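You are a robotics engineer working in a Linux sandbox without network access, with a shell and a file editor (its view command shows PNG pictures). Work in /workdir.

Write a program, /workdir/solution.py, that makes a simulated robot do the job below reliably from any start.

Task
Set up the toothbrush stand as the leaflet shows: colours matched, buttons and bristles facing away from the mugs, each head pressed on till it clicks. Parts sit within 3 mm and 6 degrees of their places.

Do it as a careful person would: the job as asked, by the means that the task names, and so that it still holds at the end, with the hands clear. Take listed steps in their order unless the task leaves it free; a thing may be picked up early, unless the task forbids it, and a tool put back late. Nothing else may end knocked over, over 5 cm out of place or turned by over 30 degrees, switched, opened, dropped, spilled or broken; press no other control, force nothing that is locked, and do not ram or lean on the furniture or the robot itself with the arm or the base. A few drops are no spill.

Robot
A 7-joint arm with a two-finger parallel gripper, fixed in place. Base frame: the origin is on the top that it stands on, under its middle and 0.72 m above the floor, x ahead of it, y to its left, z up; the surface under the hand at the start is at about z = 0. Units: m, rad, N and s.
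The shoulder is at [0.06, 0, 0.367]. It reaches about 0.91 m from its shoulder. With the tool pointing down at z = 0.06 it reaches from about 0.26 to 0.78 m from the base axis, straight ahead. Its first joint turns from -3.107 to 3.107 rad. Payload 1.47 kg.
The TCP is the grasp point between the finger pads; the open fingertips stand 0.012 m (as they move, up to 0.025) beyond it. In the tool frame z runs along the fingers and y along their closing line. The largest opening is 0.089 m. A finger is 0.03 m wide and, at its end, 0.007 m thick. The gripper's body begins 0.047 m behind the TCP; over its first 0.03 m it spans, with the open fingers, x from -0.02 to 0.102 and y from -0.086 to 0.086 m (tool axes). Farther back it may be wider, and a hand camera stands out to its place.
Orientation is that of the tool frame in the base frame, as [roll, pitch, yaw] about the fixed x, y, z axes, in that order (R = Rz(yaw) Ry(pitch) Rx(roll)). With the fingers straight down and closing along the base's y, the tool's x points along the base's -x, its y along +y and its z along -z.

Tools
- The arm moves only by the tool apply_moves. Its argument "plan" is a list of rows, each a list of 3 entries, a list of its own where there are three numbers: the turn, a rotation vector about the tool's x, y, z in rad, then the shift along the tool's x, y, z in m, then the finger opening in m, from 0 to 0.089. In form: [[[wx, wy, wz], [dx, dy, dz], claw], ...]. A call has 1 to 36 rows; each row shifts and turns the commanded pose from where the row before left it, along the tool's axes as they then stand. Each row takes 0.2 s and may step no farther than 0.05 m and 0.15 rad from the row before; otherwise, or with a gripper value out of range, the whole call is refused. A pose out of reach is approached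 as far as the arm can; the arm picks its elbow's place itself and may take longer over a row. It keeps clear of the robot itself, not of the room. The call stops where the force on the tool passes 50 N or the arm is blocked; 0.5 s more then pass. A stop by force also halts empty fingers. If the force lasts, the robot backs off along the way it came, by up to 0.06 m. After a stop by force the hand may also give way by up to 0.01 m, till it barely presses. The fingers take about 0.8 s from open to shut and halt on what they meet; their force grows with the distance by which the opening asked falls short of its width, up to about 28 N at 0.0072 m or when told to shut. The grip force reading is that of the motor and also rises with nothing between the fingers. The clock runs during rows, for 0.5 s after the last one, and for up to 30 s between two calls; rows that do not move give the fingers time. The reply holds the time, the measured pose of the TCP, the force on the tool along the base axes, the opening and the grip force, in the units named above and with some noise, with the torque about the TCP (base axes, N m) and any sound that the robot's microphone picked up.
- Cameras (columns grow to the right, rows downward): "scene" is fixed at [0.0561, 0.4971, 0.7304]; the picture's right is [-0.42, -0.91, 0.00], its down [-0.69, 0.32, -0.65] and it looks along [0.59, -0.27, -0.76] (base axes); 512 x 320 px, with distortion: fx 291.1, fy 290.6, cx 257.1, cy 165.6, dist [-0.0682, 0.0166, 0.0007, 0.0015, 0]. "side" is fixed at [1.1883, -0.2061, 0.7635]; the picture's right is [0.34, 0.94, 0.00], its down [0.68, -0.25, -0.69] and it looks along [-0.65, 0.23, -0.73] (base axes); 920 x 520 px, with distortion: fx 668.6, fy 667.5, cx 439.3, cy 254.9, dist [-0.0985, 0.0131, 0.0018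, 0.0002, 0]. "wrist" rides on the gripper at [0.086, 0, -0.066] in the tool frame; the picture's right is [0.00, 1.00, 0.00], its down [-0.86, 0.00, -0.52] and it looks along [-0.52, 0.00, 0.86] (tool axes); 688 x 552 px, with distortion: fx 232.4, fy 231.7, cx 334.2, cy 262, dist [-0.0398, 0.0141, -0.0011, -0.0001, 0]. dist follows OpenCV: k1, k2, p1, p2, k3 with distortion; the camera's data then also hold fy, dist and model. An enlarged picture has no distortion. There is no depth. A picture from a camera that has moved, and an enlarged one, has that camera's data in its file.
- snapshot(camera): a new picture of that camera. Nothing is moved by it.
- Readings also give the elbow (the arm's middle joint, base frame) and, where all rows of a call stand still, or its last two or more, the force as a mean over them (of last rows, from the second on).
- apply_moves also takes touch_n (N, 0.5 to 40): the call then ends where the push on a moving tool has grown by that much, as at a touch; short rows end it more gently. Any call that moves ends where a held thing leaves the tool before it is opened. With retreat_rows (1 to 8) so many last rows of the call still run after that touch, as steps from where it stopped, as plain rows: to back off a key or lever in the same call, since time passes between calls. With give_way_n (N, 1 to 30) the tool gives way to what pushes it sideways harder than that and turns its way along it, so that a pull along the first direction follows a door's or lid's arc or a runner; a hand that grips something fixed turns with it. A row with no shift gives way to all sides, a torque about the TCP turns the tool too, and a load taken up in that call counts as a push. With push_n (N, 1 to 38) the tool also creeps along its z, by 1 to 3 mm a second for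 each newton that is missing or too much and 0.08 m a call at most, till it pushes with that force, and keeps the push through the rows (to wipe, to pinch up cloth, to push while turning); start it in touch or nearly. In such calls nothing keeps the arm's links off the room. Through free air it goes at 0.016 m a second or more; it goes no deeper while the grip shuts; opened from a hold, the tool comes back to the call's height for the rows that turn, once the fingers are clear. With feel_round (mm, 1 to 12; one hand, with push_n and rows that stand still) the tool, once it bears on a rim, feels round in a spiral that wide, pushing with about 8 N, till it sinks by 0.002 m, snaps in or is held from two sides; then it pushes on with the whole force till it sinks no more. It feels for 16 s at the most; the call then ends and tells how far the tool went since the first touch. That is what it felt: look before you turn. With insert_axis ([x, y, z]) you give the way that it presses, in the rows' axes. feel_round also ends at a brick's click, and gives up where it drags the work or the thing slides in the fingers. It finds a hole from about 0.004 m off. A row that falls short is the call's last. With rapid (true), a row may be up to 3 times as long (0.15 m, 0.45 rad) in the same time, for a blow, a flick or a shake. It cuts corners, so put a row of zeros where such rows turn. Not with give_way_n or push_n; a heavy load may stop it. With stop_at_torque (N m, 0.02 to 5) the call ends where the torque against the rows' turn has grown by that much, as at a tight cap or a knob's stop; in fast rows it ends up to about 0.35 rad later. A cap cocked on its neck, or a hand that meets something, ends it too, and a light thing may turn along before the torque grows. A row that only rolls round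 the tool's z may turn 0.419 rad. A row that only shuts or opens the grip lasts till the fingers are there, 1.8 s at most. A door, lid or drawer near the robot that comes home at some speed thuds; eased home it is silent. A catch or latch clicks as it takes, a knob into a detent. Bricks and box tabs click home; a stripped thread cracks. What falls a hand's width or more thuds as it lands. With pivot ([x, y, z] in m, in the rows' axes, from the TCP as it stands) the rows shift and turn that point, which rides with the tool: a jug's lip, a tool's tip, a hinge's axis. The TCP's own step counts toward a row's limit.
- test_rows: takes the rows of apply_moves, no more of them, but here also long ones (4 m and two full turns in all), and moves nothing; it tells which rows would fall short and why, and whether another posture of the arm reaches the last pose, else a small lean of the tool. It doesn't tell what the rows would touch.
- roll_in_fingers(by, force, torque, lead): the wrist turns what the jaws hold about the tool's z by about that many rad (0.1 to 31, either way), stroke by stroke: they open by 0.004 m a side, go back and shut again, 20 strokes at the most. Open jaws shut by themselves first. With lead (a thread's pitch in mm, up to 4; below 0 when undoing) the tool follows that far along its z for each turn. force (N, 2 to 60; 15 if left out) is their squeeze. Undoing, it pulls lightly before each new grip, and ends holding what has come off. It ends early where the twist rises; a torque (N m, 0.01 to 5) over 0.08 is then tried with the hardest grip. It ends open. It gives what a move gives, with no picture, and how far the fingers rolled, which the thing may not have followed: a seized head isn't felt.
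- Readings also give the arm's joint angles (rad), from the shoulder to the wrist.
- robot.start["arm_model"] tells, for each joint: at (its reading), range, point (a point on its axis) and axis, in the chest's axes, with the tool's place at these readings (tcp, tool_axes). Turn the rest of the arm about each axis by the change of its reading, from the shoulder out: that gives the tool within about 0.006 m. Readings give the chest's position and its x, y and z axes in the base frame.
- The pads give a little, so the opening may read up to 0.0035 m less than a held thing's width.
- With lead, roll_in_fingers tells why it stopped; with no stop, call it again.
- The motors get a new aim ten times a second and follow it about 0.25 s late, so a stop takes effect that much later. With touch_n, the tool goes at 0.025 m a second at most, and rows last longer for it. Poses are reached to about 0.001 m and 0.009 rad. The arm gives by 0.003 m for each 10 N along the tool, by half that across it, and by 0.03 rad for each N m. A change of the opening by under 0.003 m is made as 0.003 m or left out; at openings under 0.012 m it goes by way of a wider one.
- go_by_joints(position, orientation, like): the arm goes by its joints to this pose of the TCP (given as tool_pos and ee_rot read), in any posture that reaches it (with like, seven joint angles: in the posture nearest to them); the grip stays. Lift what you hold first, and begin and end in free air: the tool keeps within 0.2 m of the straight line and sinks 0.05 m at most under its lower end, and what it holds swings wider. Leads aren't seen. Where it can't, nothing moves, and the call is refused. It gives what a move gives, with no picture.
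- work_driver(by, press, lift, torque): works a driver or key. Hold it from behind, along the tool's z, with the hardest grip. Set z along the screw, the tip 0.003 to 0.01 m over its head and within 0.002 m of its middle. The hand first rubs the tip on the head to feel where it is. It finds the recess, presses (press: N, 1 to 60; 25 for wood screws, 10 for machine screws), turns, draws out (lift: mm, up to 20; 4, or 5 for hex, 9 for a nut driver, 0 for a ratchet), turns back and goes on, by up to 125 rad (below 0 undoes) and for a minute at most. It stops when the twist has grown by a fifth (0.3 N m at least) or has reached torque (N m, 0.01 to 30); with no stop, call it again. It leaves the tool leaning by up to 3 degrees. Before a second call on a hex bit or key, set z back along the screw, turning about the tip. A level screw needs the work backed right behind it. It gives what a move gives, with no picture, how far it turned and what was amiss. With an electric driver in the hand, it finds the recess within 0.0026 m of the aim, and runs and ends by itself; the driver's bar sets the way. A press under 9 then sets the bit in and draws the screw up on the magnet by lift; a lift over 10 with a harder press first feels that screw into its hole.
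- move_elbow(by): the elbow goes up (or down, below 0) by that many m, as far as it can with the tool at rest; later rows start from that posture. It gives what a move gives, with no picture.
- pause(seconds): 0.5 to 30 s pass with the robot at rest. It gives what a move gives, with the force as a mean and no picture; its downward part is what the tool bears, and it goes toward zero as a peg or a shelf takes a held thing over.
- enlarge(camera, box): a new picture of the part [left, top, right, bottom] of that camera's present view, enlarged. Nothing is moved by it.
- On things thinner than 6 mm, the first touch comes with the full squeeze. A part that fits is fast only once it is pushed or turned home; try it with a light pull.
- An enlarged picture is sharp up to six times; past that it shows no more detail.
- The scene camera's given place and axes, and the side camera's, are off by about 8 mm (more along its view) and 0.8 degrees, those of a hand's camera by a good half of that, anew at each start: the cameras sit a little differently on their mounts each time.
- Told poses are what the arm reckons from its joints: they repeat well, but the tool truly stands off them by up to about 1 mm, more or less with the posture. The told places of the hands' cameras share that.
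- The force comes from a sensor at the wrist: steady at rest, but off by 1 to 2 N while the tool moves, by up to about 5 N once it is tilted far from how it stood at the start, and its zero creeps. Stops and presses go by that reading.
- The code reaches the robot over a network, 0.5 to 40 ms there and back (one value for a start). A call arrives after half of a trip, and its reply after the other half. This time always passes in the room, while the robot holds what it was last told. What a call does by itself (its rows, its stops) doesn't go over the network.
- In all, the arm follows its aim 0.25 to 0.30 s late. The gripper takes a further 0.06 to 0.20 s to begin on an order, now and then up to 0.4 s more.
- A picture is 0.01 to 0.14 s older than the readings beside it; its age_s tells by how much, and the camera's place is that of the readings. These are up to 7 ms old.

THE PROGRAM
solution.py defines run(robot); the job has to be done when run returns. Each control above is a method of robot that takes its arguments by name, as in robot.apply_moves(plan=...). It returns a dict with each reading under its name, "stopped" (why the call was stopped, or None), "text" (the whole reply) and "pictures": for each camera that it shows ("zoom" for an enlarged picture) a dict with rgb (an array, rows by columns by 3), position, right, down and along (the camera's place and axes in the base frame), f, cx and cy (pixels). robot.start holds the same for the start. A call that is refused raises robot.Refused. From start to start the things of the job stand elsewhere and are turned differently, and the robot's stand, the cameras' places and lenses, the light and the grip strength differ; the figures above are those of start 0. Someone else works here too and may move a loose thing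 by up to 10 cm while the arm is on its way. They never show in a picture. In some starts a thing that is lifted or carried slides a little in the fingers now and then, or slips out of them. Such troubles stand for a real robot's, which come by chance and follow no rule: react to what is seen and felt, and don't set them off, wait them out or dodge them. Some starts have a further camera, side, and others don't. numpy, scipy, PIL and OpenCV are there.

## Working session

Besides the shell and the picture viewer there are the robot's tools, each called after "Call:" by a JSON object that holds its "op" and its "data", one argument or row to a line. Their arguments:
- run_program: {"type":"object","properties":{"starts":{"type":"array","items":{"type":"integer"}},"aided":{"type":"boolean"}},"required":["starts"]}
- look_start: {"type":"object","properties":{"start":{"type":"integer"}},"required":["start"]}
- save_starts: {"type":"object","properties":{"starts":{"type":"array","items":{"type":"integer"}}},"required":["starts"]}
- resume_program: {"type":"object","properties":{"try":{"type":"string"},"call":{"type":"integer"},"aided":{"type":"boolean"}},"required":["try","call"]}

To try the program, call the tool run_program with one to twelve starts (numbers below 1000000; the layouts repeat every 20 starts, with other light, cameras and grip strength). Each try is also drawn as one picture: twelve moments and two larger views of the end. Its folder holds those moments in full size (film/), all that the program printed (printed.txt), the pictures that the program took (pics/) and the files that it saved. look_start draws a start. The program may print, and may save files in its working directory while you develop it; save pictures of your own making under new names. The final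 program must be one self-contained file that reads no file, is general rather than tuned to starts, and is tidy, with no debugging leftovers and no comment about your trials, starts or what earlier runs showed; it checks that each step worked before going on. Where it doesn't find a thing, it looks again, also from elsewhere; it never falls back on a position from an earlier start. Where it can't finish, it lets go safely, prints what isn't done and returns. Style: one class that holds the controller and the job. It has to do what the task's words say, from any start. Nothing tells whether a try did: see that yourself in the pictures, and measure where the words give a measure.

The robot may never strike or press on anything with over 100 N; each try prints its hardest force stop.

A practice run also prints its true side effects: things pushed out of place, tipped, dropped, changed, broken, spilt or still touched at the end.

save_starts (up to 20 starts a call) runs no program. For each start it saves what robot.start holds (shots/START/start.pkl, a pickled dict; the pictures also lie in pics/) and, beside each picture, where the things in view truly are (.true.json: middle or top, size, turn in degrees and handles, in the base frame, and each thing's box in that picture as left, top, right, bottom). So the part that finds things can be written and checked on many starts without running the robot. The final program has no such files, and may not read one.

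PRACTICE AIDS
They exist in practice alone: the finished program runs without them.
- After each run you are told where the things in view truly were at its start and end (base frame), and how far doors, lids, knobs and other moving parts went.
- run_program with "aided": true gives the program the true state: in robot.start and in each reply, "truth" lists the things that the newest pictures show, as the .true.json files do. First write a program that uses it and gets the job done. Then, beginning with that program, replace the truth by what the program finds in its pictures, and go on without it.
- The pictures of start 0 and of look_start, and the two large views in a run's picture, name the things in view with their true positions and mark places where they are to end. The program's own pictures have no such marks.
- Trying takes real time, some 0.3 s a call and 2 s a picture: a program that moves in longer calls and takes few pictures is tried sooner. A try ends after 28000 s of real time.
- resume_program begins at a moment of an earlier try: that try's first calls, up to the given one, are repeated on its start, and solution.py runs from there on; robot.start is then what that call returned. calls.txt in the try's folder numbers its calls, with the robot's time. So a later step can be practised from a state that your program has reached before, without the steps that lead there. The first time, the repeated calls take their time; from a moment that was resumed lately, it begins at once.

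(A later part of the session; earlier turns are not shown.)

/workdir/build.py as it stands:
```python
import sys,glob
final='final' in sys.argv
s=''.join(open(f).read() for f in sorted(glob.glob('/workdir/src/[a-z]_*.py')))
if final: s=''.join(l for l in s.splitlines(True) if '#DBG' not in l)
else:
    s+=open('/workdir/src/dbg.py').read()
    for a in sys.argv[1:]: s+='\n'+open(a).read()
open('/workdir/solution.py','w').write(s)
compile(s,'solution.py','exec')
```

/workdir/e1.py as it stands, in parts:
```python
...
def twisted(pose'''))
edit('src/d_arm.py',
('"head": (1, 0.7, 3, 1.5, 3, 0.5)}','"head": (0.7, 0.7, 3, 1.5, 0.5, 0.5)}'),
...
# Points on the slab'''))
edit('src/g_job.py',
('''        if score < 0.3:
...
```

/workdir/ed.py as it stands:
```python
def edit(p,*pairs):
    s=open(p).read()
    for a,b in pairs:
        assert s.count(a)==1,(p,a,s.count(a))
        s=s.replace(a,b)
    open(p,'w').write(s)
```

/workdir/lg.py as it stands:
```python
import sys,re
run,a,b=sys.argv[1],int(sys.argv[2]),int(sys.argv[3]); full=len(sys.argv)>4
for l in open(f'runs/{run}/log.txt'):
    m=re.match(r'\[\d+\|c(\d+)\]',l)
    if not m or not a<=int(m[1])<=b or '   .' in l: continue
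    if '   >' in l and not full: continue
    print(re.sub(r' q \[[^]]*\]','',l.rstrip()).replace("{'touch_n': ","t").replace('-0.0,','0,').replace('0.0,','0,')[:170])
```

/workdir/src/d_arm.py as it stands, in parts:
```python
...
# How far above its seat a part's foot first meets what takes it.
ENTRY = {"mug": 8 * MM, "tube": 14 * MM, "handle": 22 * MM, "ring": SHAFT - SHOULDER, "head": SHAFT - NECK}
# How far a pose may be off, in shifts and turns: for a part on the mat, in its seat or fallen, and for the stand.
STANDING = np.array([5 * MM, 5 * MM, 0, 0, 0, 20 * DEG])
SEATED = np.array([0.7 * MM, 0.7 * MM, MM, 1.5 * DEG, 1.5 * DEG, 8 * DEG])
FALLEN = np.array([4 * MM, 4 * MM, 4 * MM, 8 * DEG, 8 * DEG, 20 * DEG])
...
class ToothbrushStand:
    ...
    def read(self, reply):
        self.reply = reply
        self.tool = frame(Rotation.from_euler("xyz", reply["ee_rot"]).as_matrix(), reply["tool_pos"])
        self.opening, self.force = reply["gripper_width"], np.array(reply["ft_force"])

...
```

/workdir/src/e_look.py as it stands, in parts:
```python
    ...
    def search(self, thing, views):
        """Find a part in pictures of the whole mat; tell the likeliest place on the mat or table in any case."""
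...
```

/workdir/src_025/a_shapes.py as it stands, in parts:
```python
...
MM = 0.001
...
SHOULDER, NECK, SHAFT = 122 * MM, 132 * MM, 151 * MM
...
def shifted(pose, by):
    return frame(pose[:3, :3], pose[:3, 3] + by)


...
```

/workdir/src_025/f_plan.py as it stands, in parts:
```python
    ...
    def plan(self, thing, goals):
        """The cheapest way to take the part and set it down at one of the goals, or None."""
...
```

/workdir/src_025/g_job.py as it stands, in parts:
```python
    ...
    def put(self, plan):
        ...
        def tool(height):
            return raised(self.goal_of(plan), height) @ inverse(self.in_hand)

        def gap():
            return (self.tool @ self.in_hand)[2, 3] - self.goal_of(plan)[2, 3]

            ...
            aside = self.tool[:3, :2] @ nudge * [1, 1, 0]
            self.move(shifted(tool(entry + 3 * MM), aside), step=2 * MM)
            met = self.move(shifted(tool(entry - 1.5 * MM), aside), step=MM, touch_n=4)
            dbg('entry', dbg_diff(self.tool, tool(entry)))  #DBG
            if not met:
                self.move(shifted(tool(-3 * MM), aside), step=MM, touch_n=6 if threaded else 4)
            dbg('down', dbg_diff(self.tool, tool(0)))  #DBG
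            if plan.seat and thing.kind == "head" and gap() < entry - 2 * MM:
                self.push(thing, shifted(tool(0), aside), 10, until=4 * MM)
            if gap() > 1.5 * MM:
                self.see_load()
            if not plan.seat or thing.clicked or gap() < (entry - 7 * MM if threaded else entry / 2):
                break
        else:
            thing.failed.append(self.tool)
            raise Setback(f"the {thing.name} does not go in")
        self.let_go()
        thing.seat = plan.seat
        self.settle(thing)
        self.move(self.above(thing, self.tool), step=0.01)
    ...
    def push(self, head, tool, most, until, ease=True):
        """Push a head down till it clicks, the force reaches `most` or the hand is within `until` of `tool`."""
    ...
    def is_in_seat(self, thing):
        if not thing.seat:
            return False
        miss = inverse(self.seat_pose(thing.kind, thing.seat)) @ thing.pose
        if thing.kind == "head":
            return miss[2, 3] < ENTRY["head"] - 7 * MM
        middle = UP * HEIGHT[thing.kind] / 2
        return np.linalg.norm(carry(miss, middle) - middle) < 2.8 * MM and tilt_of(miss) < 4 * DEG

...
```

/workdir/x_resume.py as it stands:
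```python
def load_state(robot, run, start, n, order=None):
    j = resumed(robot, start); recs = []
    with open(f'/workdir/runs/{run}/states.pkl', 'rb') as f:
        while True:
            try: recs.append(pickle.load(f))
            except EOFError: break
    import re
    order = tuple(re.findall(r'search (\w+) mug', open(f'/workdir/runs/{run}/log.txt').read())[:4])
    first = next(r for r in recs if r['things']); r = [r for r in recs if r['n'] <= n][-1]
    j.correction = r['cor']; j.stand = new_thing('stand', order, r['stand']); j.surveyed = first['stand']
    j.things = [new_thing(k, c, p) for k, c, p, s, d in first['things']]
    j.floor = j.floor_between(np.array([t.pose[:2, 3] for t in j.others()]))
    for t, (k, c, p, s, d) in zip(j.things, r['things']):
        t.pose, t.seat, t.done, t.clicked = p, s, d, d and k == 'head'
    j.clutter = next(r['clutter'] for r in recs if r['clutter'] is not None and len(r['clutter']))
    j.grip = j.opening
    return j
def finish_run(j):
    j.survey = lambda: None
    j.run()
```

View /workdir/v/o.png

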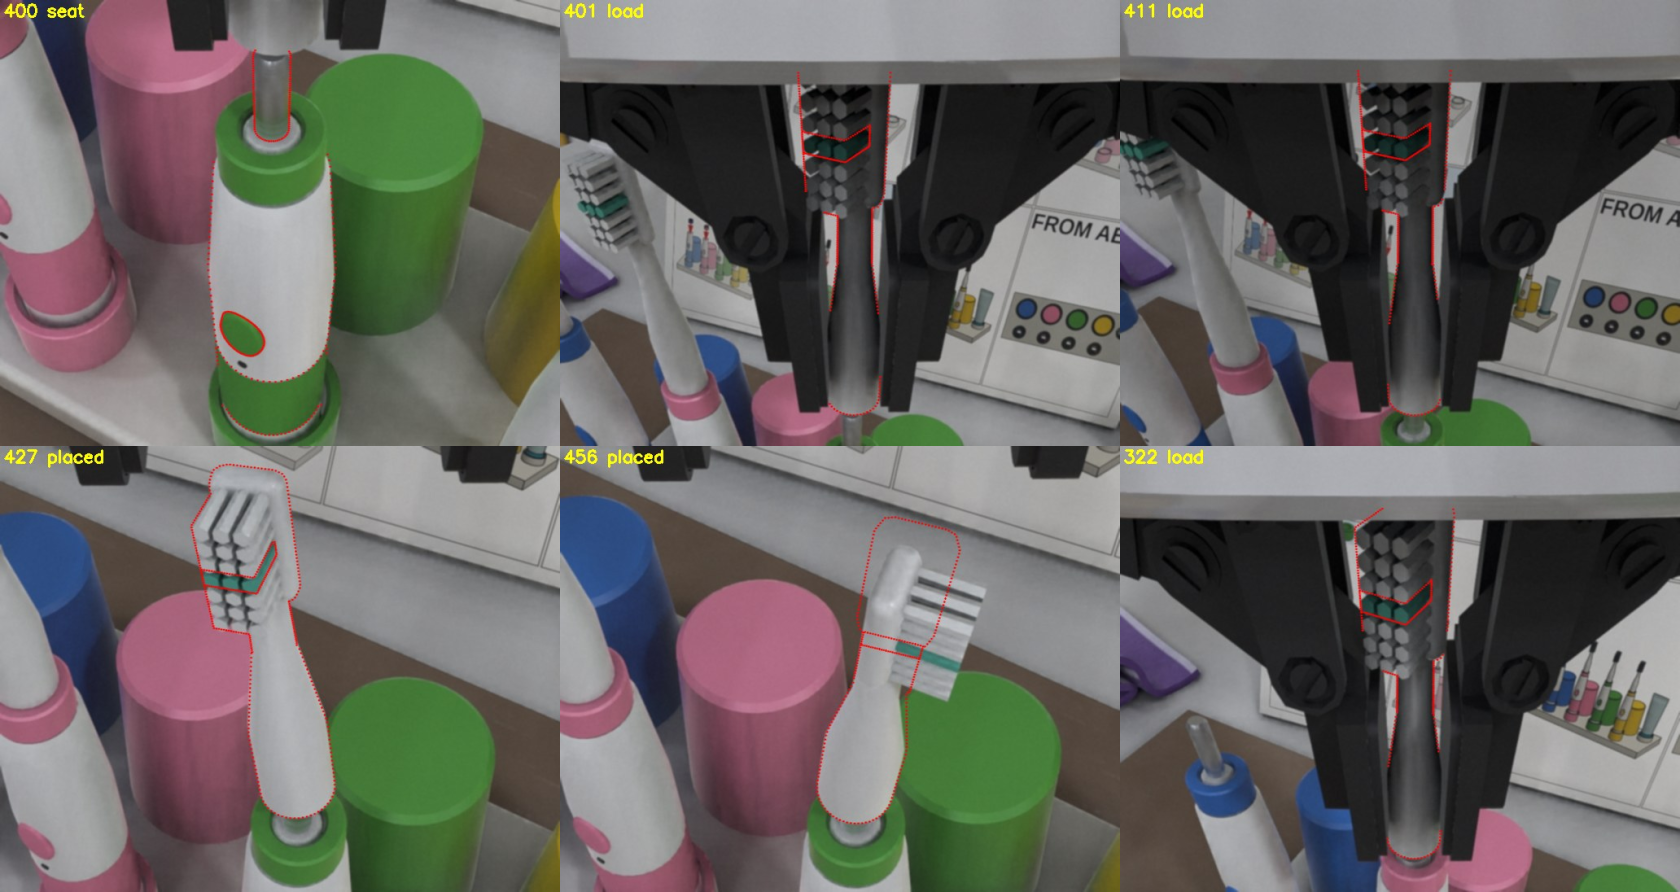

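```bash
cd /workdir && cat > hstat.py <<'E'
import re,glob,sys
for r in sorted(glob.glob('runs/0*_start*')):
    if r.split('/')[1][:3] < sys.argv[1]: continue
    try: L=open(r+'/log.txt').read().split('\n')
    except: continue
    h=False; cur=None; out=[]; seat=None; hy=None
    for l in L:
        m=re.search(r'\] PLAN (.*)',l)
        if m: h=m[1].startswith('head'); seat=m[1].split()[1]
        if not h: continue
        m=re.search(r'\] seat .* yaw (\S+)',l)
        if m: hy=float(m[1])
        m=re.search(r'\] load head .* yaw (\S+)',l)
        if m:
            ly=float(m[1])
            if cur: out.append(cur); cur=None
        if '] placed' in l and cur: out.append(cur); cur=None
        m=re.search(r'\] down d\[(.*?)\]',l)
        if m: cur=[seat,hy-ly if hy is not None else 0,[float(x) for x in m[1].split(',')],[]]
        m=re.search(r'\] stroke \[(.*?)\] d\[(.*?)\]',l)
        if m and cur: cur[3].append((float(m[1].split()[2]),float(m[2].split(',')[2])))
    for s,dy,d,st in out:
        if not st: continue
        gaps=[g for f,g in st]; ok=min(gaps)<8
        k=next((i for i,g in enumerate(gaps) if g<9),len(st))
        print(r[5:],s.ljust(6),'PASS' if ok else 'stuck',f'dyaw {dy:+.1f}',d,'fmax before %.1f'%max([f for f,g in st[:k]] or [0]))
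E
python hstat.py 016 > v/hstat.txt; grep -c PASS v/hstat.txt; grep -c stuck v/hstat.txt; grep 025_ v/hstat.txt | cut -c5-; grep PASS v/hstat.txt | awk '{print int($NF)}' | sort -n | uniq -c
```

```text
46
45
start500 yellow stuck dyaw -0.7 [0.7, -0.1, 13.0] fmax before 12.3
start500 yellow stuck dyaw -0.6 [0.8, -0.9, 12.6] fmax before 12.7
start500 yellow PASS dyaw -0.8 [2.0, -0.2, 12.9] fmax before 9.2
start500 green  PASS dyaw -0.4 [1.8, -0.2, 12.2] fmax before 8.9
start500 blue   stuck dyaw -1.1 [0.2, -0.3, 13.1] fmax before 10.2
start500 blue   stuck dyaw -0.4 [1.7, -0.6, 13.7] fmax before 10.4
start500 blue   stuck dyaw -0.7 [0.4, -0.5, 13.3] fmax before 10.7
start500 blue   stuck dyaw -0.6 [2.6, -0.4, 13.1] fmax before 10.3
start500 blue   PASS dyaw -0.4 [0.7, 0.1, 12.2] fmax before 5.5
start500 pink   stuck dyaw -0.2 [1.2, -0.3, 13.3] fmax before 11.5
start500 pink   stuck dyaw +0.3 [0.8, -0.6, 13.6] fmax before 11.1
start500 pink   stuck dyaw +0.8 [0.7, -0.2, 13.1] fmax before 11.5
start500 pink   stuck dyaw +0.8 [0.9, -0.6, 13.1] fmax before 11.7
start500 pink   stuck dyaw +0.8 [0.3, -0.1, 13.3] fmax before 11.7
start500 pink   PASS dyaw +1.0 [0.1, 0.4, 12.8] fmax before 8.7
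start501 yellow PASS dyaw +0.0 [1.5, -0.4, 13.2] fmax before 9.3
start501 green  stuck dyaw -0.3 [2.2, -0.5, 13.0] fmax before 10.3
start501 green  stuck dyaw +0.0 [0.7, -0.7, 12.4] fmax before 10.6
start501 green  stuck dyaw +0.4 [2.4, 0.2, 13.0] fmax before 11.9
start501 green  PASS dyaw -0.1 [0.6, -0.6, 11.9] fmax before 7.0
start501 blue   stuck dyaw +0.4 [1.0, -0.0, 13.1] fmax before 10.1
start501 blue   stuck dyaw +0.1 [1.0, -0.1, 12.5] fmax before 12.0
start501 blue   stuck dyaw +0.3 [0.5, -0.1, 12.0] fmax before 13.0
start501 pink   PASS dyaw -0.2 [0.5, 0.6, 11.8] fmax before 7.0
start503 yellow stuck dyaw -0.4 [0.7, -0.7, 13.0] fmax before 11.1
start503 yellow PASS dyaw -0.5 [1.0, -0.5, 12.5] fmax before 9.9
start503 green  stuck dyaw +0.1 [1.1, -0.3, 13.9] fmax before 10.8
start503 green  stuck dyaw +0.8 [1.6, 0.2, 13.2] fmax before 11.2
start503 green  stuck dyaw +0.4 [0.4, 0.1, 12.3] fmax before 10.2
start503 green  PASS dyaw +0.6 [1.6, -0.1, 12.3] fmax before 9.9
start503 blue   PASS dyaw -0.3 [-0.1, -0.9, 10.9] fmax before 9.4
start503 pink   PASS dyaw +0.0 [0.7, -1.1, 13.0] fmax before 8.1
start505 green  PASS dyaw -0.2 [0.9, 0.2, 11.8] fmax before 5.4
start505 yellow PASS dyaw +1.3 [1.4, 0.3, 12.5] fmax before 8.4
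start505 blue   PASS dyaw -0.1 [0.3, -0.8, 12.4] fmax before 4.7
start505 pink   PASS dyaw -0.4 [0.7, -0.1, 13.0] fmax before 7.6
start506 yellow PASS dyaw -0.5 [0.3, 0.3, 12.4] fmax before 7.9
start506 green  PASS dyaw -0.2 [0.0, -0.1, 11.7] fmax before 5.9
start506 blue   PASS dyaw -0.1 [-0.3, -0.1, 12.3] fmax before 7.7
start506 pink   PASS dyaw +0.1 [0.5, -0.4, 13.1] fmax before 8.1
start507 yellow stuck dyaw -0.3 [0.5, 0.4, 13.1] fmax before 12.1
start507 yellow stuck dyaw -0.3 [1.4, -0.6, 13.3] fmax before 12.0
start507 yellow stuck dyaw -0.3 [1.8, 0.3, 13.7] fmax before 11.4
start507 yellow stuck dyaw -0.7 [-0.2, -0.8, 13.7] fmax before 11.5
start507 yellow stuck dyaw -0.9 [0.5, 0.1, 13.1] fmax before 12.2
start507 yellow stuck dyaw -1.6 [0.7, 0.7, 13.5] fmax before 10.7
start507 yellow stuck dyaw -1.2 [1.5, -0.5, 12.8] fmax before 11.4
start507 yellow PASS dyaw -0.8 [1.9, 0.2, 13.0] fmax before 8.6
start507 green  stuck dyaw +0.3 [1.6, -0.3, 13.1] fmax before 11.1
start507 green  stuck dyaw -0.1 [0.2, -1.1, 12.1] fmax before 11.6
start507 green  PASS dyaw +0.7 [0.5, 0.2, 12.7] fmax before 8.8
start507 blue   PASS dyaw -0.3 [0.4, -0.1, 12.8] fmax before 9.7
start507 pink   PASS dyaw -0.2 [1.0, 0.2, 10.1] fmax before 0.0
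start508 green  PASS dyaw +0.3 [1.2, -0.4, 13.5] fmax before 8.4
start508 yellow PASS dyaw -0.2 [1.1, 0.3, 12.5] fmax before 5.7
start508 blue   PASS dyaw +0.0 [1.0, 0.2, 11.8] fmax before 5.0
start508 pink   PASS dyaw +0.2 [1.1, -0.2, 12.1] fmax before 8.3
start509 yellow PASS dyaw +0.0 [0.5, -0.1, 12.8] fmax before 9.9
start509 green  PASS dyaw +0.3 [1.0, 0.2, 12.7] fmax before 8.9
start509 blue   stuck dyaw +0.2 [0.9, -0.5, 13.4] fmax before 10.7
start509 blue   PASS dyaw +0.0 [0.7, -0.3, 12.0] fmax before 7.9
start509 pink   PASS dyaw +0.3 [0.4, -0.5, 11.4] fmax before 8.2
start510 pink   PASS dyaw -0.2 [0.6, -0.9, 11.7] fmax before 5.1
start510 blue   PASS dyaw +0.0 [1.2, -0.5, 12.1] fmax before 7.1
start510 green  stuck dyaw +0.2 [0.2, -1.5, 12.7] fmax before 11.5
start510 green  stuck dyaw +0.4 [0.3, -0.6, 12.4] fmax before 11.6
start510 green  stuck dyaw +0.3 [0.2, -1.8, 12.2] fmax before 11.5
start510 green  stuck dyaw +0.3 [0.6, -1.0, 12.9] fmax before 10.9
start510 green  stuck dyaw +0.2 [1.1, -0.4, 12.9] fmax before 11.1
start510 green  stuck dyaw +0.3 [1.4, -1.1, 13.2] fmax before 10.4
start510 green  stuck dyaw -0.5 [1.3, 0.2, 13.3] fmax before 10.4
start510 green  stuck dyaw -0.6 [0.6, -0.9, 12.4] fmax before 11.6
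start510 green  stuck dyaw -0.1 [0.5, -0.3, 12.7] fmax before 12.2
start510 yellow PASS dyaw +0.5 [0.9, -0.5, 12.6] fmax before 5.0
start511 green  stuck dyaw -0.6 [1.0, 0.2, 13.4] fmax before 10.7
start511 green  stuck dyaw -0.1 [1.2, -0.2, 13.1] fmax before 10.6
start511 green  stuck dyaw -0.8 [1.6, 0.4, 12.8] fmax before 10.8
start511 green  PASS dyaw -0.9 [0.4, 0.1, 13.0] fmax before 8.2
start511 yellow PASS dyaw -0.7 [0.7, 0.6, 13.2] fmax before 7.4
start511 blue   PASS dyaw +0.6 [0.0, 0.1, 10.0] fmax before 0.0
start511 pink   PASS dyaw +0.1 [0.3, -0.2, 12.7] fmax before 5.0
start513 yellow PASS dyaw +0.1 [0.7, -0.4, 12.5] fmax before 7.8
start513 green  PASS dyaw +0.4 [0.2, -0.1, 11.4] fmax before 5.1
start513 blue   PASS dyaw -0.1 [0.9, -0.4, 12.0] fmax before 7.0
start513 pink   PASS dyaw -0.3 [0.4, -0.9, 12.3] fmax before 8.4
start515 yellow stuck dyaw +0.5 [0.9, -0.0, 12.5] fmax before 11.0
start515 yellow stuck dyaw +0.2 [0.6, -0.3, 12.7] fmax before 11.6
start515 yellow PASS dyaw -0.3 [0.7, -0.4, 12.4] fmax before 8.5
start515 green  PASS dyaw -0.4 [1.1, -0.1, 12.3] fmax before 8.0
start515 blue   PASS dyaw -0.8 [0.9, -1.0, 12.8] fmax before 7.3
start515 pink   PASS dyaw +0.1 [0.9, 0.0, 12.0] fmax before 7.7
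      2 0
      1 4
      9 5
     12 7
     15 8
      7 9
```

```bash
cd /workdir && ls runs | tr '\n' ' '; echo; grep -n "def put" -A48 src_016/g_job.py | head -90; grep -n "def push" -A16 src_016/g_job.py
```

```text
003_start15 004_start0 005_start0 006_start0 007_start0 007_start18 007_start3 008_start0 009_start0 009_start21 009_start42 010_start0 011_start0 011_start1 011_start2 011_start4 011_start5 011_start6 011_start7 011_start8 012_start1 013_start100 013_start102 014_start201 014_start203 014_start204 014_start205 014_start206 014_start207 014_start208 014_start209 014_start210 014_start212 014_start218 015_start300 015_start302 015_start305 015_start307 015_start311 015_start313 015_start314 015_start315 015_start317 015_start319 016_start402 016_start403 016_start404 016_start411 016_start412 016_start413 016_start414 016_start415 016_start416 016_start417 016_start418 016_start419 021_start415 022_start413 023_start413 024_start413 025_start500 025_start501 025_start503 025_start505 025_start506 025_start507 025_start508 025_start509 025_start510 025_start511 025_start513 025_start515 
135:    def put(self, plan):
136-        """Bring the held part to its goal, feel that it is down, and let go."""
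137-        thing, entry = plan.thing, ENTRY[plan.thing.kind] * bool(plan.seat)
138-        threaded = plan.seat and thing.kind in ("ring", "head")
139-
140-        def tool(height):
141-            return raised(self.goal_of(plan), height) @ inverse(self.in_hand)
142-
143-        def gap():
144-            return (self.tool @ self.in_hand)[2, 3] - self.goal_of(plan)[2, 3]
145-
146-        self.travel(tool(entry + 0.022))
147-        self.follow_load(plan)
148-        for nudge in np.array([(0, 0), (0, 0), (1, 0), (-1, 0), (0, 1), (0, -1)]) * MM:
149-            self.move(raised(self.tool, max(0, entry + 6 * MM - gap())), raised(tool(0), max(gap(), entry + 6 * MM)),
150-                      tool(entry + 6 * MM), step=8 * MM)
151-            if plan.seat:
152-                self.see_seat(thing, plan.seat)
153-            self.follow_load(plan)
154-            aside = self.tool[:3, :2] @ nudge * [1, 1, 0]
155-            self.move(shifted(tool(entry + 3 * MM), aside), step=2 * MM)
156-            met = self.move(shifted(tool(entry - 1.5 * MM), aside), step=MM, touch_n=4)
157-            dbg('entry', dbg_diff(self.tool, tool(entry)))  #DBG
158-            if not met:
159-                self.move(shifted(tool(-3 * MM), aside), step=MM, touch_n=6 if threaded else 4)
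160-            dbg('down', dbg_diff(self.tool, tool(0)))  #DBG
161-            if gap() > 1.5 * MM:
162-                self.see_load()
163-            if not plan.seat or gap() < (entry - 2.5 * MM if threaded else 2.5 * MM):
164-                break
165-        else:
166-            thing.failed.append(self.tool)
167-            raise Setback(f"the {thing.name} does not go in")
168-        if plan.seat and thing.kind == "head":
169-            self.push(thing, tool(0), 16, until=7.5 * MM)
170-        self.let_go()
171-        thing.seat = plan.seat
172-        self.settle(thing)
173-        self.move(self.above(thing, self.tool), step=0.01)
174-
175-    def let_go(self):
176-        """Open the fingers wider than all of the part that they will pass on their way up."""
177-        thing, self.held = self.held, None
178-        thing.pose, thing.shape = self.tool @ self.in_hand, shape_of(thing.kind, thing.colour)
179-        passed = skin(thing)[:, 2] > lowest(hand_shape(round(self.opening, 3))[:2], self.tool)
180-        width = 2 * abs(skin(thing, self.in_hand)[passed, 1]).max(initial=self.opening / 2)
181-        self.set_grip(width + (16 if thing.kind == "head" else 9) * MM)
182-
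183-    def stroke(self, tool, by):
189:    def push(self, head, tool, most, until, ease=True):
190-        """Push a head down till it clicks, the force reaches `most` or the hand is within `until` of `tool`."""
191-        force = self.force[2] - self.unloaded[2]
192-        while force < most and self.tool[2, 3] > tool[2, 3] + until:
193-            force = self.stroke(tool, -2.5 * MM)
194-            if "snap" in self.reply["text"] or "click" in self.reply["text"]:
195-                head.clicked = True
196-                break
197-        if ease:
198-            self.ease(tool)
199-
200-    def ease(self, tool):
201-        for _ in range(10):
202-            force = self.force[2] - self.unloaded[2]
203-            if force < 4:
204-                break
205-            self.stroke(tool, min(4 * MM, 0.5 * MM * force))
```

```bash
cd /workdir && cat > hstat2.py <<'E'
import re,glob,sys
for r in sorted(glob.glob('runs/01[456]_start*')):
    L=open(r+'/log.txt').read().split('\n')
    h=False; cur=None; out=[]
    for l in L:
        m=re.search(r'\] PLAN (.*)',l)
        if m: h=m[1].startswith('head'); seat=m[1].split()[1]
        if not h: continue
        if '] placed' in l and cur: 
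            cur[3]=re.search(r'tilt (\S+) d\[.*?, .*?, (.*?)\]',l).groups(); out.append(cur); cur=None
        m=re.search(r'\] down d\[(.*?)\]',l)
        if m: cur=[seat,float(m[1].split(',')[2]),[],None]
        m=re.search(r'\] stroke \[(.*?)\] d\[(.*?)\]',l)
        if m and cur: cur[2].append((float(m[1].split()[2]),float(m[2].split(',')[2])))
    s=''
    for seat,d,st,pl in out:
        if not st: s+=f' [nostroke {d}]'; continue
        gaps=[g for f,g in st]
        k=next((i for i,g in enumerate(gaps) if g<8.5),len(st))
        s+=' %.0f%s'%(max([f for f,g in st[:k]] or [0]), '' if float(pl[1])<8 else '!(end gap %.0f, tilt %s)'%(gaps[-1],pl[0]))
    print(r[5:],s)
E
python hstat2.py
```

```text
014_start201  8 9 7 11
014_start203  12 0!(end gap 8, tilt 1.2) 9 2
014_start204  10 3 8
014_start205  9 5 8 10
014_start206  5 0 6 7
014_start207  7 6 8 8
014_start208  6 0 8 0
014_start209  10 6 7 11
014_start210  10 8 10 11
014_start212  0 0 12 10
014_start218  0 5 11 13
015_start300 
015_start302 
015_start305 
015_start307  -0 0 10 11
015_start311  11 8 10 11
015_start313  6 8 9 9
015_start314  8 8 7
015_start315  6 6 11 10
015_start317 
015_start319 
016_start402  0 12 10 9
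016_start403  17!(end gap 16, tilt 8.5) 0
016_start404  6 0 10 12
016_start411  19 11 7 18 11
016_start412  7 11 7 8
016_start413  12 7 13 8
016_start414 
016_start415  6 8 0 6
016_start416  10 8 7 10
016_start417  10 7 10 12
016_start418  6 10 5 10
016_start419  2 9 10 6
```

```bash
cd /workdir && grep -n "PLAN head" runs/016_start403/log.txt | head -3; n=$(grep "PLAN head" runs/016_start403/log.txt | head -1 | sed 's/.*|c\([0-9]*\)\].*/\1/'); python lg.py 016_start403 $n $((n+50)) | cut -c1-150 | head -50; grep "PLAN head" runs/016_start411/log.txt | cut -c1-60
```

```text
387:[502|c298] PLAN head yellow 1.0 lean -0.1 heading 60 (328.6,-306.5,157.5) yaw 89.7 tilt 0.1
515:[627|c375] PLAN head yellow 0.1 lean -0.1 heading 75 (327.6,-306.4,157.9) yaw 89.7 tilt 0.1
[502|c298] placed pink ring [1.45, 1.43, 1.43] (327.4,-447.3,147.5) yaw -0.4 tilt 0.5 d[0.1, 0.6, -0.1] r[-0.4, -0.3, -90.1]
[502|c298] RESULT pink ring pink
[502|c298] PLAN head yellow 1.0 lean -0.1 heading 60 (328.6,-306.5,157.5) yaw 89.7 tilt 0.1
[516|c302] sight head 1.52 (439.6,-631.4,8.0) yaw 75.3 tilt 0.0 d[0.5, -0.5, 0.0] r[0, 0, 0.3]
[522|c305] sight head 1.51 (439.7,-631.7,8.0) yaw 75.3 tilt 0.0 d[0, -0.3, -0.0] r[0, 0, -0.0]
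[527|c309] load head 1.15 1.15 (437.3,-630.7,40.1) yaw 75.0 tilt 2.2 change d[-1.7, -0.2, 2.3] r[1.4, 1.8, 0.4]
[534|c311] load head 1.16 1.16 (329.0,-306.0,220.1) yaw 89.4 tilt 0.5 change d[-0.4, 0.3, 0.7] r[-0.4, 0.6, 0.3]
[537|c313] seat yellow handle 1.35 (327.8,-306.4,25.9) yaw 90.4 tilt 0.1 change d[-0.8, -0.7, -0.1] r[0, -0.1, -0.2]
[537|c314] load head 1.18 1.18 (328.7,-306.2,182.7) yaw 89.1 tilt 0.4 change d[-0.3, -0.1, -0.0] r[0.2, 0, 0.3]
[541|c316] entry d[-0.5, -0.4, -1.2] r[0.2, 0.1, -0.0]
[543|c317] down d[0.2, -0.4, 15.9] r[-0.4, 0.2, -0.0]
[543|c318] load head 1.2 1.2 (327.5,-307.4,173.7) yaw 89.4 tilt 0.5 change d[0, 0.4, 0.1] r[-0.2, -0.2, 0.2]
[544|c319] stroke [-0.5 -0.3  5.5] d[0.3, -0.1, 15.4] r[0.3, -0.4, 0.2]
[546|c320] stroke [-0.5  0.5  9.1] d[0.3, -0.9, 15.2] r[-0.4, 0, 0.2]
[547|c321] stroke [-0.4  0.2 11.5] d[0.5, -0.8, 15.1] r[0, 0, -0.4]
[548|c322] stroke [-1.1  0.4 16.9] d[1.6, -0.9, 15.2] r[0, -0.1, 0.2]
[549|c323] stroke [ 0.2 -0.5 10.1] d[-1.0, 1.3, 15.3] r[0.2, 0, 0.1]
[551|c324] stroke [ 0.1 -0.2  3.6] d[-1.3, 1.1, 15.6] r[0.2, -0.1, -0.3]
[552|c325] stroke [-0.1 -0.4  3.9] d[-0.5, 0.6, 15.5] r[-0.1, 0.3, 0.0]
[556|c328] placed head [0.84, 0.29, 0.23, 0.95] (326.3,-305.4,168.3) yaw 101.9 tilt 8.5 d[-1.4, 1.0, 10.5] r[5.4, 6.7, 12.2]
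[563|c331] sight head 1.16 (326.1,-305.6,169.4) yaw 101.8 tilt 6.8 d[-0.1, -0.2, 1.0] r[-0.7, -1.6, -0.0]
[567|c334] stroke [-0.6  0.1  2.8] d[0.3, -0.3, -0.7] r[-0.1, 0, 0.0]
[568|c335] stroke [-0.5  0.2  6.2] d[0.7, -0.1, -1.6] r[-0.1, -0.3, 0.0]
[569|c336] stroke [-0.5  0.4  9. ] d[0.5, -0.6, -2.2] r[-0.1, 0, 0.0]
[570|c337] stroke [-0.6  0.3 12.1] d[0.7, -0.5, -2.7] r[-0.2, -0.1, 0.0]
[573|c339] stroke [ 0.7 -0.2  4.9] d[-1.1, 1.1, -2.7] r[0.2, 0.3, -0.0]
[574|c340] stroke [ 0.3 -0.3  2.5] d[-1.5, 0.8, -2.5] r[0.1, 0.1, -0.0]
[575|c341] stroke [-0.1 -0.1  2.5] d[0, 0.3, -2.7] r[0.1, 0.2, -0.0]
[579|c344] placed head [0.49, 0.41, 0.8, 1.0] (326.9,-306.5,171.4) yaw 79.0 tilt 8.8 d[-0.8, -0.1, 13.6] r[7.0, 5.5, -10.6]
[586|c347] sight head 1.21 (326.8,-306.7,171.4) yaw 79.0 tilt 8.3 d[0, -0.2, -0.0] r[-0.5, -0.2, 0.0]
[516|c300] PLAN head yellow 0.1 lean -0.0 heading 60 (415.2,
[630|c356] PLAN head None 4.8 lean -1.1 heading 168 (590.0,1
[661|c375] PLAN head yellow 0.1 lean -0.1 heading 75 (414.8,
[734|c421] PLAN head blue 0.0 lean -0.0 heading 90 (562.8,-2
[829|c483] PLAN head pink 0.2 lean -0.1 heading 60 (514.0,21
[934|c539] PLAN head green 0.5 lean 0.1 heading 60 (463.6,71
```

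```bash
cd /workdir && cat > e3.py <<'E'
from ed import edit
edit('src/d_arm.py',
('''ENTRY = {"mug": 8 * MM, "tube": 14 * MM, "handle": 22 * MM, "ring": SHAFT - SHOULDER, "head": SHAFT - NECK}
''','''ENTRY = {"mug": 8 * MM, "tube": 14 * MM, "handle": 22 * MM, "ring": SHAFT - SHOULDER, "head": SHAFT - NECK}
# How far above its seat a part is past all that can catch it; a head has a ledge in its bore that takes a push.
INSIDE = {"mug": 4 * MM, "tube": 7 * MM, "handle": 11 * MM, "ring": 22 * MM, "head": 9 * MM}
'''))
edit('src/g_job.py',
('''self.push(thing, shifted(tool(0), aside), 10, until=4 * MM)''','''self.push(thing, shifted(tool(0), aside), 20, until=7 * MM)'''),
('''gap() < (entry - 7 * MM if threaded else entry / 2):''','''gap() < INSIDE[thing.kind]:'''),
('''        threaded = plan.seat and thing.kind in ("ring", "head")
''','''        touch = 6 if plan.seat and thing.kind in ("ring", "head") else 4
'''),
('''touch_n=6 if threaded else 4)''','''touch_n=touch)'''),
('''return miss[2, 3] < ENTRY["head"] - 7 * MM''','''return miss[2, 3] < INSIDE["head"]'''))
E
python e3.py && cat > x_a.py <<'E'
def run(robot):
    j = load_state(robot, '025_start510', 510, 386)
    for t in j.things:
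        if t.kind == 'head' and t.seat: t.done = t.clicked = True
    finish_run(j)
E
python build.py x_resume.py x_a.py; sed -n 384,394p runs/025_start510/calls.txt; python lg.py 025_start510 383 390 f | cut -c1-150; ls shots | tr '\n' ' '
```

```text
384 698.9 s apply_moves
385 699.9 s apply_moves
386 701.3 s apply_moves
387 702.3 s apply_moves
388 702.3 s enlarge
389 708.2 s apply_moves
390 708.2 s snapshot
391 709.3 s apply_moves
392 709.4 s enlarge
393 710.7 s apply_moves
394 716.1 s apply_moves
[700|c383]   > 2 t20} [0.329, -0.4149, 0.2591] F [-0.2, -0.3, 3.8] w 0.0 22.0
[700|c383] stroke [-0.1 -0.2  3.4] d[0.1, -0.2, 0.1] r[-0.1, 0.1, 0.1]
[701|c384]   > 4  [0.328, -0.4141, 0.2672] F [0, -0.3, 0.3] w 0.0 22.8
[702|c385]   > 2  [0.3281, -0.4144, 0.2821] F [0, -0.2, 0.3] w 0.04 0.0
[702|c386] placed head [1.61, 1.57, 1.55] 1.61 (328.8,-414.6,157.3) yaw 87.5 tilt 0.3 d[-0.2, 0.1, -0.4] r[0, -0.3, -2.3]
[702|c386] RESULT head blue
[702|c386] PLAN head green 0.2 lean 0.1 heading 120 (329.1,-275.5,157.4) yaw 89.9 tilt 0.0
[708|c387]   > 15  [0.4437, -0.4092, 0.1316] F [-0.4, -0.3, 0.6] w 0.0299 0.0
[709|c389]   > 2  [0.4426, -0.4088, 0.1314] F [-0.2, -0.1, 0.4] w 0.0299 0.1
[709|c390] sight head 1.72 (441.5,-409.6,8.0) yaw 72.4 tilt 0.0 d[0.5, -0.4, -0.0] r[0, 0, -1.3]
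0 1 10 1000 1001 1003 1004 1005 1006 1007 1008 1009 1010 1011 1012 1013 1014 1015 1016 1017 1018 1019 1020 1021 1022 1023 1024 1025 1026 1027 1028 1029 1030 1031 1032 1033 1034 1035 1036 1037 1038 1039 1040 1041 1042 1043 1044 1045 1046 1047 1048 1049 1050 1051 1052 1053 1054 1055 1056 1057 1058 1059 11 12 13 14 15 16 17 18 19 2 3 4 411 413 415 5 6 7 8 9 
```

Call:
{"op": "save_starts", "data": {
  "starts": [510]
}}

```text
shots/510: start.pkl, pics/000_scene.true.json, pics/000_wrist.true.json, pics/000_side.true.json
```

```bash
cd /workdir && sed -i "s/510, 386)/510, 388)/" x_a.py && python build.py x_resume.py x_a.py
```

```text
(no output)
```

Call:
{"op": "resume_program", "data": {
  "try": "025_start510",
  "call": 388
}}

```text
start 510: the program ran to its end; ended at 898 s after 128 calls; force stops 1, the hardest at 50 N; side effects: none; picture: runs/027_start510/film.png
truly, at the start (base frame, m): blue tooth mug middle [0.378, -0.609, 0.044], turned -89.0 degrees; blue toothbrush handle middle [0.225, -0.07, 0.084], turned 95.0 degrees; blue marker ring middle [0.393, -0.234, 0.013], turned -98.0 degrees; pink tooth mug middle [0.21, -0.524, 0.044], turned 144.0 degrees; pink toothbrush handle middle [0.225, 0.01, 0.084], turned 107.0 degrees; pink marker ring middle [0.384, -0.405, 0.013], turned 135.0 degrees; green tooth mug middle [0.519, -0.494, 0.044], turned 62.0 degrees; green toothbrush handle middle [0.31, -0.07, 0.084], turned 104.0 degrees; green marker ring middle [0.411, -0.134, 0.013], turned 138.0 degrees; yellow tooth mug middle [0.308, -0.526, 0.044], turned 85.0 degrees; yellow toothbrush handle middle [0.31, 0.01, 0.084], turned 73.0 degrees; yellow marker ring middle [0.494, -0.374, 0.013], turned 40.0 degrees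; stand-up toothpaste middle [0.495, -0.052, 0.068], turned 117.0 degrees; brush head middle [0.442, -0.589, 0.046], turned 111.0 degrees; brush head middle [0.442, -0.53, 0.046], turned 76.0 degrees; brush head middle [0.442, -0.47, 0.046], turned 104.0 degrees
truly, at the end (base frame, m): blue tooth mug middle [0.263, -0.415, 0.062], turned -74.0 degrees; blue toothbrush handle middle [0.328, -0.415, 0.101], turned 90.0 degrees; blue marker ring middle [0.328, -0.415, 0.153], turned -98.0 degrees; pink tooth mug middle [0.264, -0.345, 0.062], turned 158.0 degrees; pink toothbrush handle middle [0.327, -0.345, 0.101], turned 90.0 degrees; pink marker ring middle [0.327, -0.345, 0.153], turned 133.0 degrees; green tooth mug middle [0.263, -0.275, 0.062], turned -29.0 degrees; green toothbrush handle middle [0.328, -0.276, 0.101], turned 90.0 degrees; green marker ring middle [0.328, -0.276, 0.153], turned 138.0 degrees; yellow tooth mug middle [0.262, -0.205, 0.062], turned 100.0 degrees; yellow toothbrush handle middle [0.329, -0.205, 0.101], turned 90.0 degrees; yellow marker ring middle [0.328, -0.204, 0.153], turned 54.0 degrees; stand-up toothpaste middle [0.27, -0.147, 0.086], turned 91.0 degrees; brush head middle [0.33, -0.205, 0.196], turned 89.0 degrees; brush head middle [0.33, -0.415, 0.196], turned 88.0 degrees; brush head middle [0.329, -0.345, 0.196], turned 92.0 degrees
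The stand is set up.
```

```bash
cd /workdir && python lg.py 027_start510 0 130 | grep -v "still there" | cut -c1-150 | sed -n 1,95p
```

```text
[704|c0] PLAN head green 0.2 lean 0.1 heading 120 (329.1,-275.5,157.4) yaw 89.9 tilt 0.0
[711|c4] sight head 1.7 (441.3,-409.9,8.0) yaw 72.3 tilt 0.0 d[0.3, -0.7, -0.0] r[0, 0, -1.4]
[718|c7] sight head 0.87 (442.1,-409.4,8.0) yaw 72.3 tilt 0.0 d[0.8, 0.5, -0.0] r[0, 0, 0.0]
[723|c11] load head 0.91 0.91 (440.9,-409.1,43.3) yaw 72.4 tilt 0.2 change d[-0.7, -0.6, 0.1] r[-0.2, 0, -0.0]
[729|c13] load head 0.93 0.93 (329.1,-276.0,220.6) yaw 89.8 tilt 0.5 change d[-0.1, 0.4, 0.5] r[-0.1, 0.2, -0.1]
[733|c15] seat green handle 1.56 (329.6,-275.5,25.5) yaw 89.9 tilt 0.0 change d[0.4, -1.1, -0.5] r[0, 0, 0.2]
[733|c16] load head 0.97 0.97 (328.8,-275.5,182.0) yaw 89.9 tilt 0.2 change d[0.2, 0.1, 0.3] r[0, 0.4, -0.0]
[738|c18] entry d[0.2, 0.5, -1.2] r[0.1, -0.2, 0.0]
[741|c19] down d[0, 0, 12.7] r[-0.2, 0, -0.1]
[742|c20] stroke [0.1 0.6 4.1] d[-0.1, 0, 12.6] r[-0.3, -0.1, -0.1]
[744|c21] stroke [-0.3  0.8  8.4] d[0.9, -0.3, 11.5] r[0, 0.1, -0.0]
[745|c22] stroke [-0.4  0.9 11.3] d[0.6, -0.2, 10.8] r[0.1, -0.3, -0.0]
[746|c23] stroke [0.5 0.1 5.8] d[-0.7, 0.4, 5.8] r[0.1, 0.1, -0.0]
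[747|c24] stroke [ 0.6 -0.1  2.8] d[-1.4, 0.3, 6.0] r[0.2, 0.1, -0.0]
[748|c25] stroke [ 0.1 -0.2  2.9] d[0, 0.7, 5.9] r[0.2, 0.2, -0.0]
[748|c26] load head 0.86 0.86 (329.4,-274.7,163.5) yaw 89.9 tilt 0.3 change d[0, -0.2, -0.1] r[0, 0.2, -0.1]
[755|c29] placed head [1.47, 1.38, 1.34] 1.47 (328.3,-276.0,161.7) yaw 92.9 tilt 0.5 d[-1.3, -0.4, 4.2] r[0.4, -0.1, 3.1]
[761|c32] sight head 1.04 (328.3,-276.2,162.5) yaw 92.9 tilt 1.0 d[0.1, -0.2, 0.8] r[0.5, -0.4, -0.0]
[765|c35] stroke [-0.5  0.3  3.9] d[0.6, -0.7, -0.3] r[-0.1, -0.1, 0.0]
[766|c36] stroke [-0.5  0.6  9.4] d[0.6, -1.0, -0.6] r[-0.3, -0.2, 0.0]
[768|c37] stroke [-0.3  0.3 12.2] d[0.8, -0.7, -1.1] r[-0.1, -0.1, 0.0]
[771|c39] stroke [ 0.4 -0.5  5.8] d[-0.3, 1.0, -1.0] r[0.1, 0.1, 0.1]
[772|c40] stroke [ 0.3 -0.2  1.2] d[-1.1, 0.8, -0.5] r[0.4, 0.3, 0.1]
[773|c41] stroke [0.3 0.4 0.7] d[-0.1, 0.7, -0.4] r[-0.3, 0, -0.4]
[777|c44] placed head [1.45, 1.43, 1.39] 1.45 (328.3,-276.0,160.4) yaw 89.2 tilt 0.5 d[-1.3, -0.4, 2.9] r[0.5, -0.1, -0.7]
[785|c48] stroke [-0.4  0.2  5. ] d[0.6, 0, 5.9] r[0, -0.5, -0.4]
[786|c49] stroke [-0.2  0.5  8.4] d[0.9, -0.5, 5.7] r[-0.6, -0.1, 0.1]
[787|c50] stroke [ 0.2  0.2 11.6] d[-0.6, -0.6, 5.3] r[0, 0, 0.1]
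[788|c51] stroke [-0.2  0.1 14.8] d[0.7, -0.6, 5.4] r[-0.1, 0, 0.1]
[790|c52] stroke [ 0.   0.2 17.6] d[0.5, -0.8, 4.9] r[-0.1, -0.2, -0.3]
[791|c53] stroke [-0.1  0.1 20.9] d[1.1, -0.8, 4.4] r[-0.1, 0, 0.0]
[792|c54] stroke [-0.1  0.4 23.8] d[0.6, -0.4, 3.8] r[-0.3, -0.2, 0.1]
[793|c55] stroke [-0.4  0.5 27.8] d[0.8, -0.5, 3.3] r[0.1, 0, 0.0]
[794|c56] stroke [-0.4  0.5 30.8] d[0.5, -0.8, 3.1] r[-0.1, -0.1, 0.1]
[795|c57] stroke [0.1 0.2 2.3] d[-0.9, 0.4, 0.2] r[0.2, 0.1, 0.1]
[796|c58] stroke [-0.3  0.2  3. ] d[0.1, -0.1, 0.1] r[0.2, 0.1, 0.1]
[798|c61] placed head [1.56, 1.51, 1.47] 1.56 (329.0,-275.6,157.7) yaw 92.0 tilt 0.3 d[-0.6, 0, 0.2] r[-0.1, -0.3, 2.1]
[798|c61] RESULT head green
[798|c61] PLAN head yellow 0.2 lean -0.1 heading 60 (329.5,-204.4,157.3) yaw 89.9 tilt 0.0
[806|c65] sight head 1.79 (440.5,-589.7,8.0) yaw 110.7 tilt 0.0 d[0.1, 1.3, -0.0] r[0, 0, 63.4]
[806|c65] PLAN head yellow 0.2 lean -0.1 heading 60 (329.5,-204.4,157.3) yaw 89.9 tilt 0.0
[812|c69] sight head 1.56 (440.5,-590.3,8.0) yaw 110.8 tilt 0.0 d[0.1, -0.6, 0.0] r[0, 0, 0.1]
[819|c72] sight head 1.43 (441.4,-590,8.0) yaw 110.8 tilt 0.0 d[0.9, 0.3, -0.0] r[0, 0, -0.0]
[824|c76] load head 1.37 1.37 (441.6,-590,43.1) yaw 110.9 tilt 1.0 change d[0.3, 0, -0.4] r[-0.8, 0.2, -0.0]
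[830|c78] load head 1.39 1.39 (329.0,-203.7,220.9) yaw 89.8 tilt 0.3 change d[-0.4, -0.1, -0.4] r[0, -0.3, -0.0]
[833|c80] seat yellow handle 1.4 (329.6,-204.4,25.3) yaw 90.7 tilt 0.0 change d[0.2, -0.1, -0.7] r[0, 0, -0.0]
[833|c81] load head 1.29 1.29 (329.7,-204.3,182.3) yaw 89.9 tilt 0.3 change d[0.4, 0.1, 0.1] r[0.2, 0.1, -0.1]
[836|c83] entry d[-0.4, 0.4, -1.3] r[0, 0.1, 0.1]
[839|c84] down d[1.0, -0.7, 13.3] r[-0.2, -0.1, 0.1]
[840|c85] stroke [ 0.1 -0.4  5.1] d[0.3, 0.3, 12.8] r[0.2, -0.1, 0.0]
[841|c86] stroke [ 0.5 -0.4  7.4] d[0.1, -0.5, 11.8] r[0.1, -0.2, 0.0]
[842|c87] stroke [ 0.3 -0.5  3.8] d[-0.9, 0.9, 7.4] r[0.1, 0.1, 0.0]
[843|c88] stroke [-0.2 -0.3  6.8] d[0.7, -0.6, 6.7] r[0.1, 0, 0.0]
[844|c89] stroke [ 0.3 -0.3  2.8] d[-0.9, 0.6, 6.9] r[0.2, 0.1, 0.0]
[846|c90] stroke [ 0.2 -0.1  2.7] d[-0.2, 0.3, 6.8] r[-0.3, 0.2, -0.0]
[846|c91] load head 1.21 1.21 (329.2,-204.4,164.0) yaw 89.8 tilt 0.3 change d[-0.1, -0.1, 0.1] r[0.1, 0, -0.0]
[850|c94] placed head [1.16, 1.15, 1.12] 1.16 (328.4,-203.8,160.8) yaw 89.9 tilt 0.3 d[-1.1, 0.7, 3.5] r[-0.3, -0.1, 0.1]
[858|c98] stroke [-0.1  0.   3.8] d[-0.2, -0.5, 6.3] r[0, -0.2, -0.0]
[859|c99] stroke [-0.5  0.   8.5] d[1.8, -0.1, 5.8] r[-0.6, 0.1, -0.1]
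[860|c100] stroke [-0.2  0.2 11.4] d[0.3, -0.5, 5.0] r[0.1, 0, 0.4]
[862|c101] stroke [-0.1  0.5 13.7] d[0, -1.0, 4.3] r[0, -0.3, -0.1]
[863|c102] stroke [-0.4  0.3 17.7] d[1.3, -0.4, 3.9] r[-0.1, -0.4, -0.3]
[864|c103] stroke [-0.3  0.2 20.3] d[1.5, -0.3, 3.5] r[-0.1, 0.3, 0.1]
[865|c104] stroke [ 0.1  0.1 18.3] d[-0.9, 0.1, -0.3] r[-0.1, -0.1, 0.1]
[866|c105] stroke [ 0.5 -0.4 11.8] d[-1.3, 1.3, 0.1] r[0.1, 0.1, 0.1]
[868|c106] stroke [ 0.2 -0.1  6.2] d[-1.4, 0.5, 0.1] r[0.1, 0.3, -0.4]
[869|c107] stroke [ 0.  -0.3  2.6] d[-0.4, 1.2, 0.3] r[0.5, 0.1, 0.1]
[870|c108] stroke [-0.1 -0.1  2.5] d[-0.5, 0.2, 0.2] r[0, 0.2, 0.0]
[872|c111] placed head [1.61, 1.57, 1.51] 1.61 (329.5,-204.4,157.1) yaw 88.6 tilt 0.5 d[0, 0.1, -0.2] r[-0.2, -0.4, -1.2]
[872|c111] RESULT head yellow
[898|c127] stand 0.9752702899341554
```

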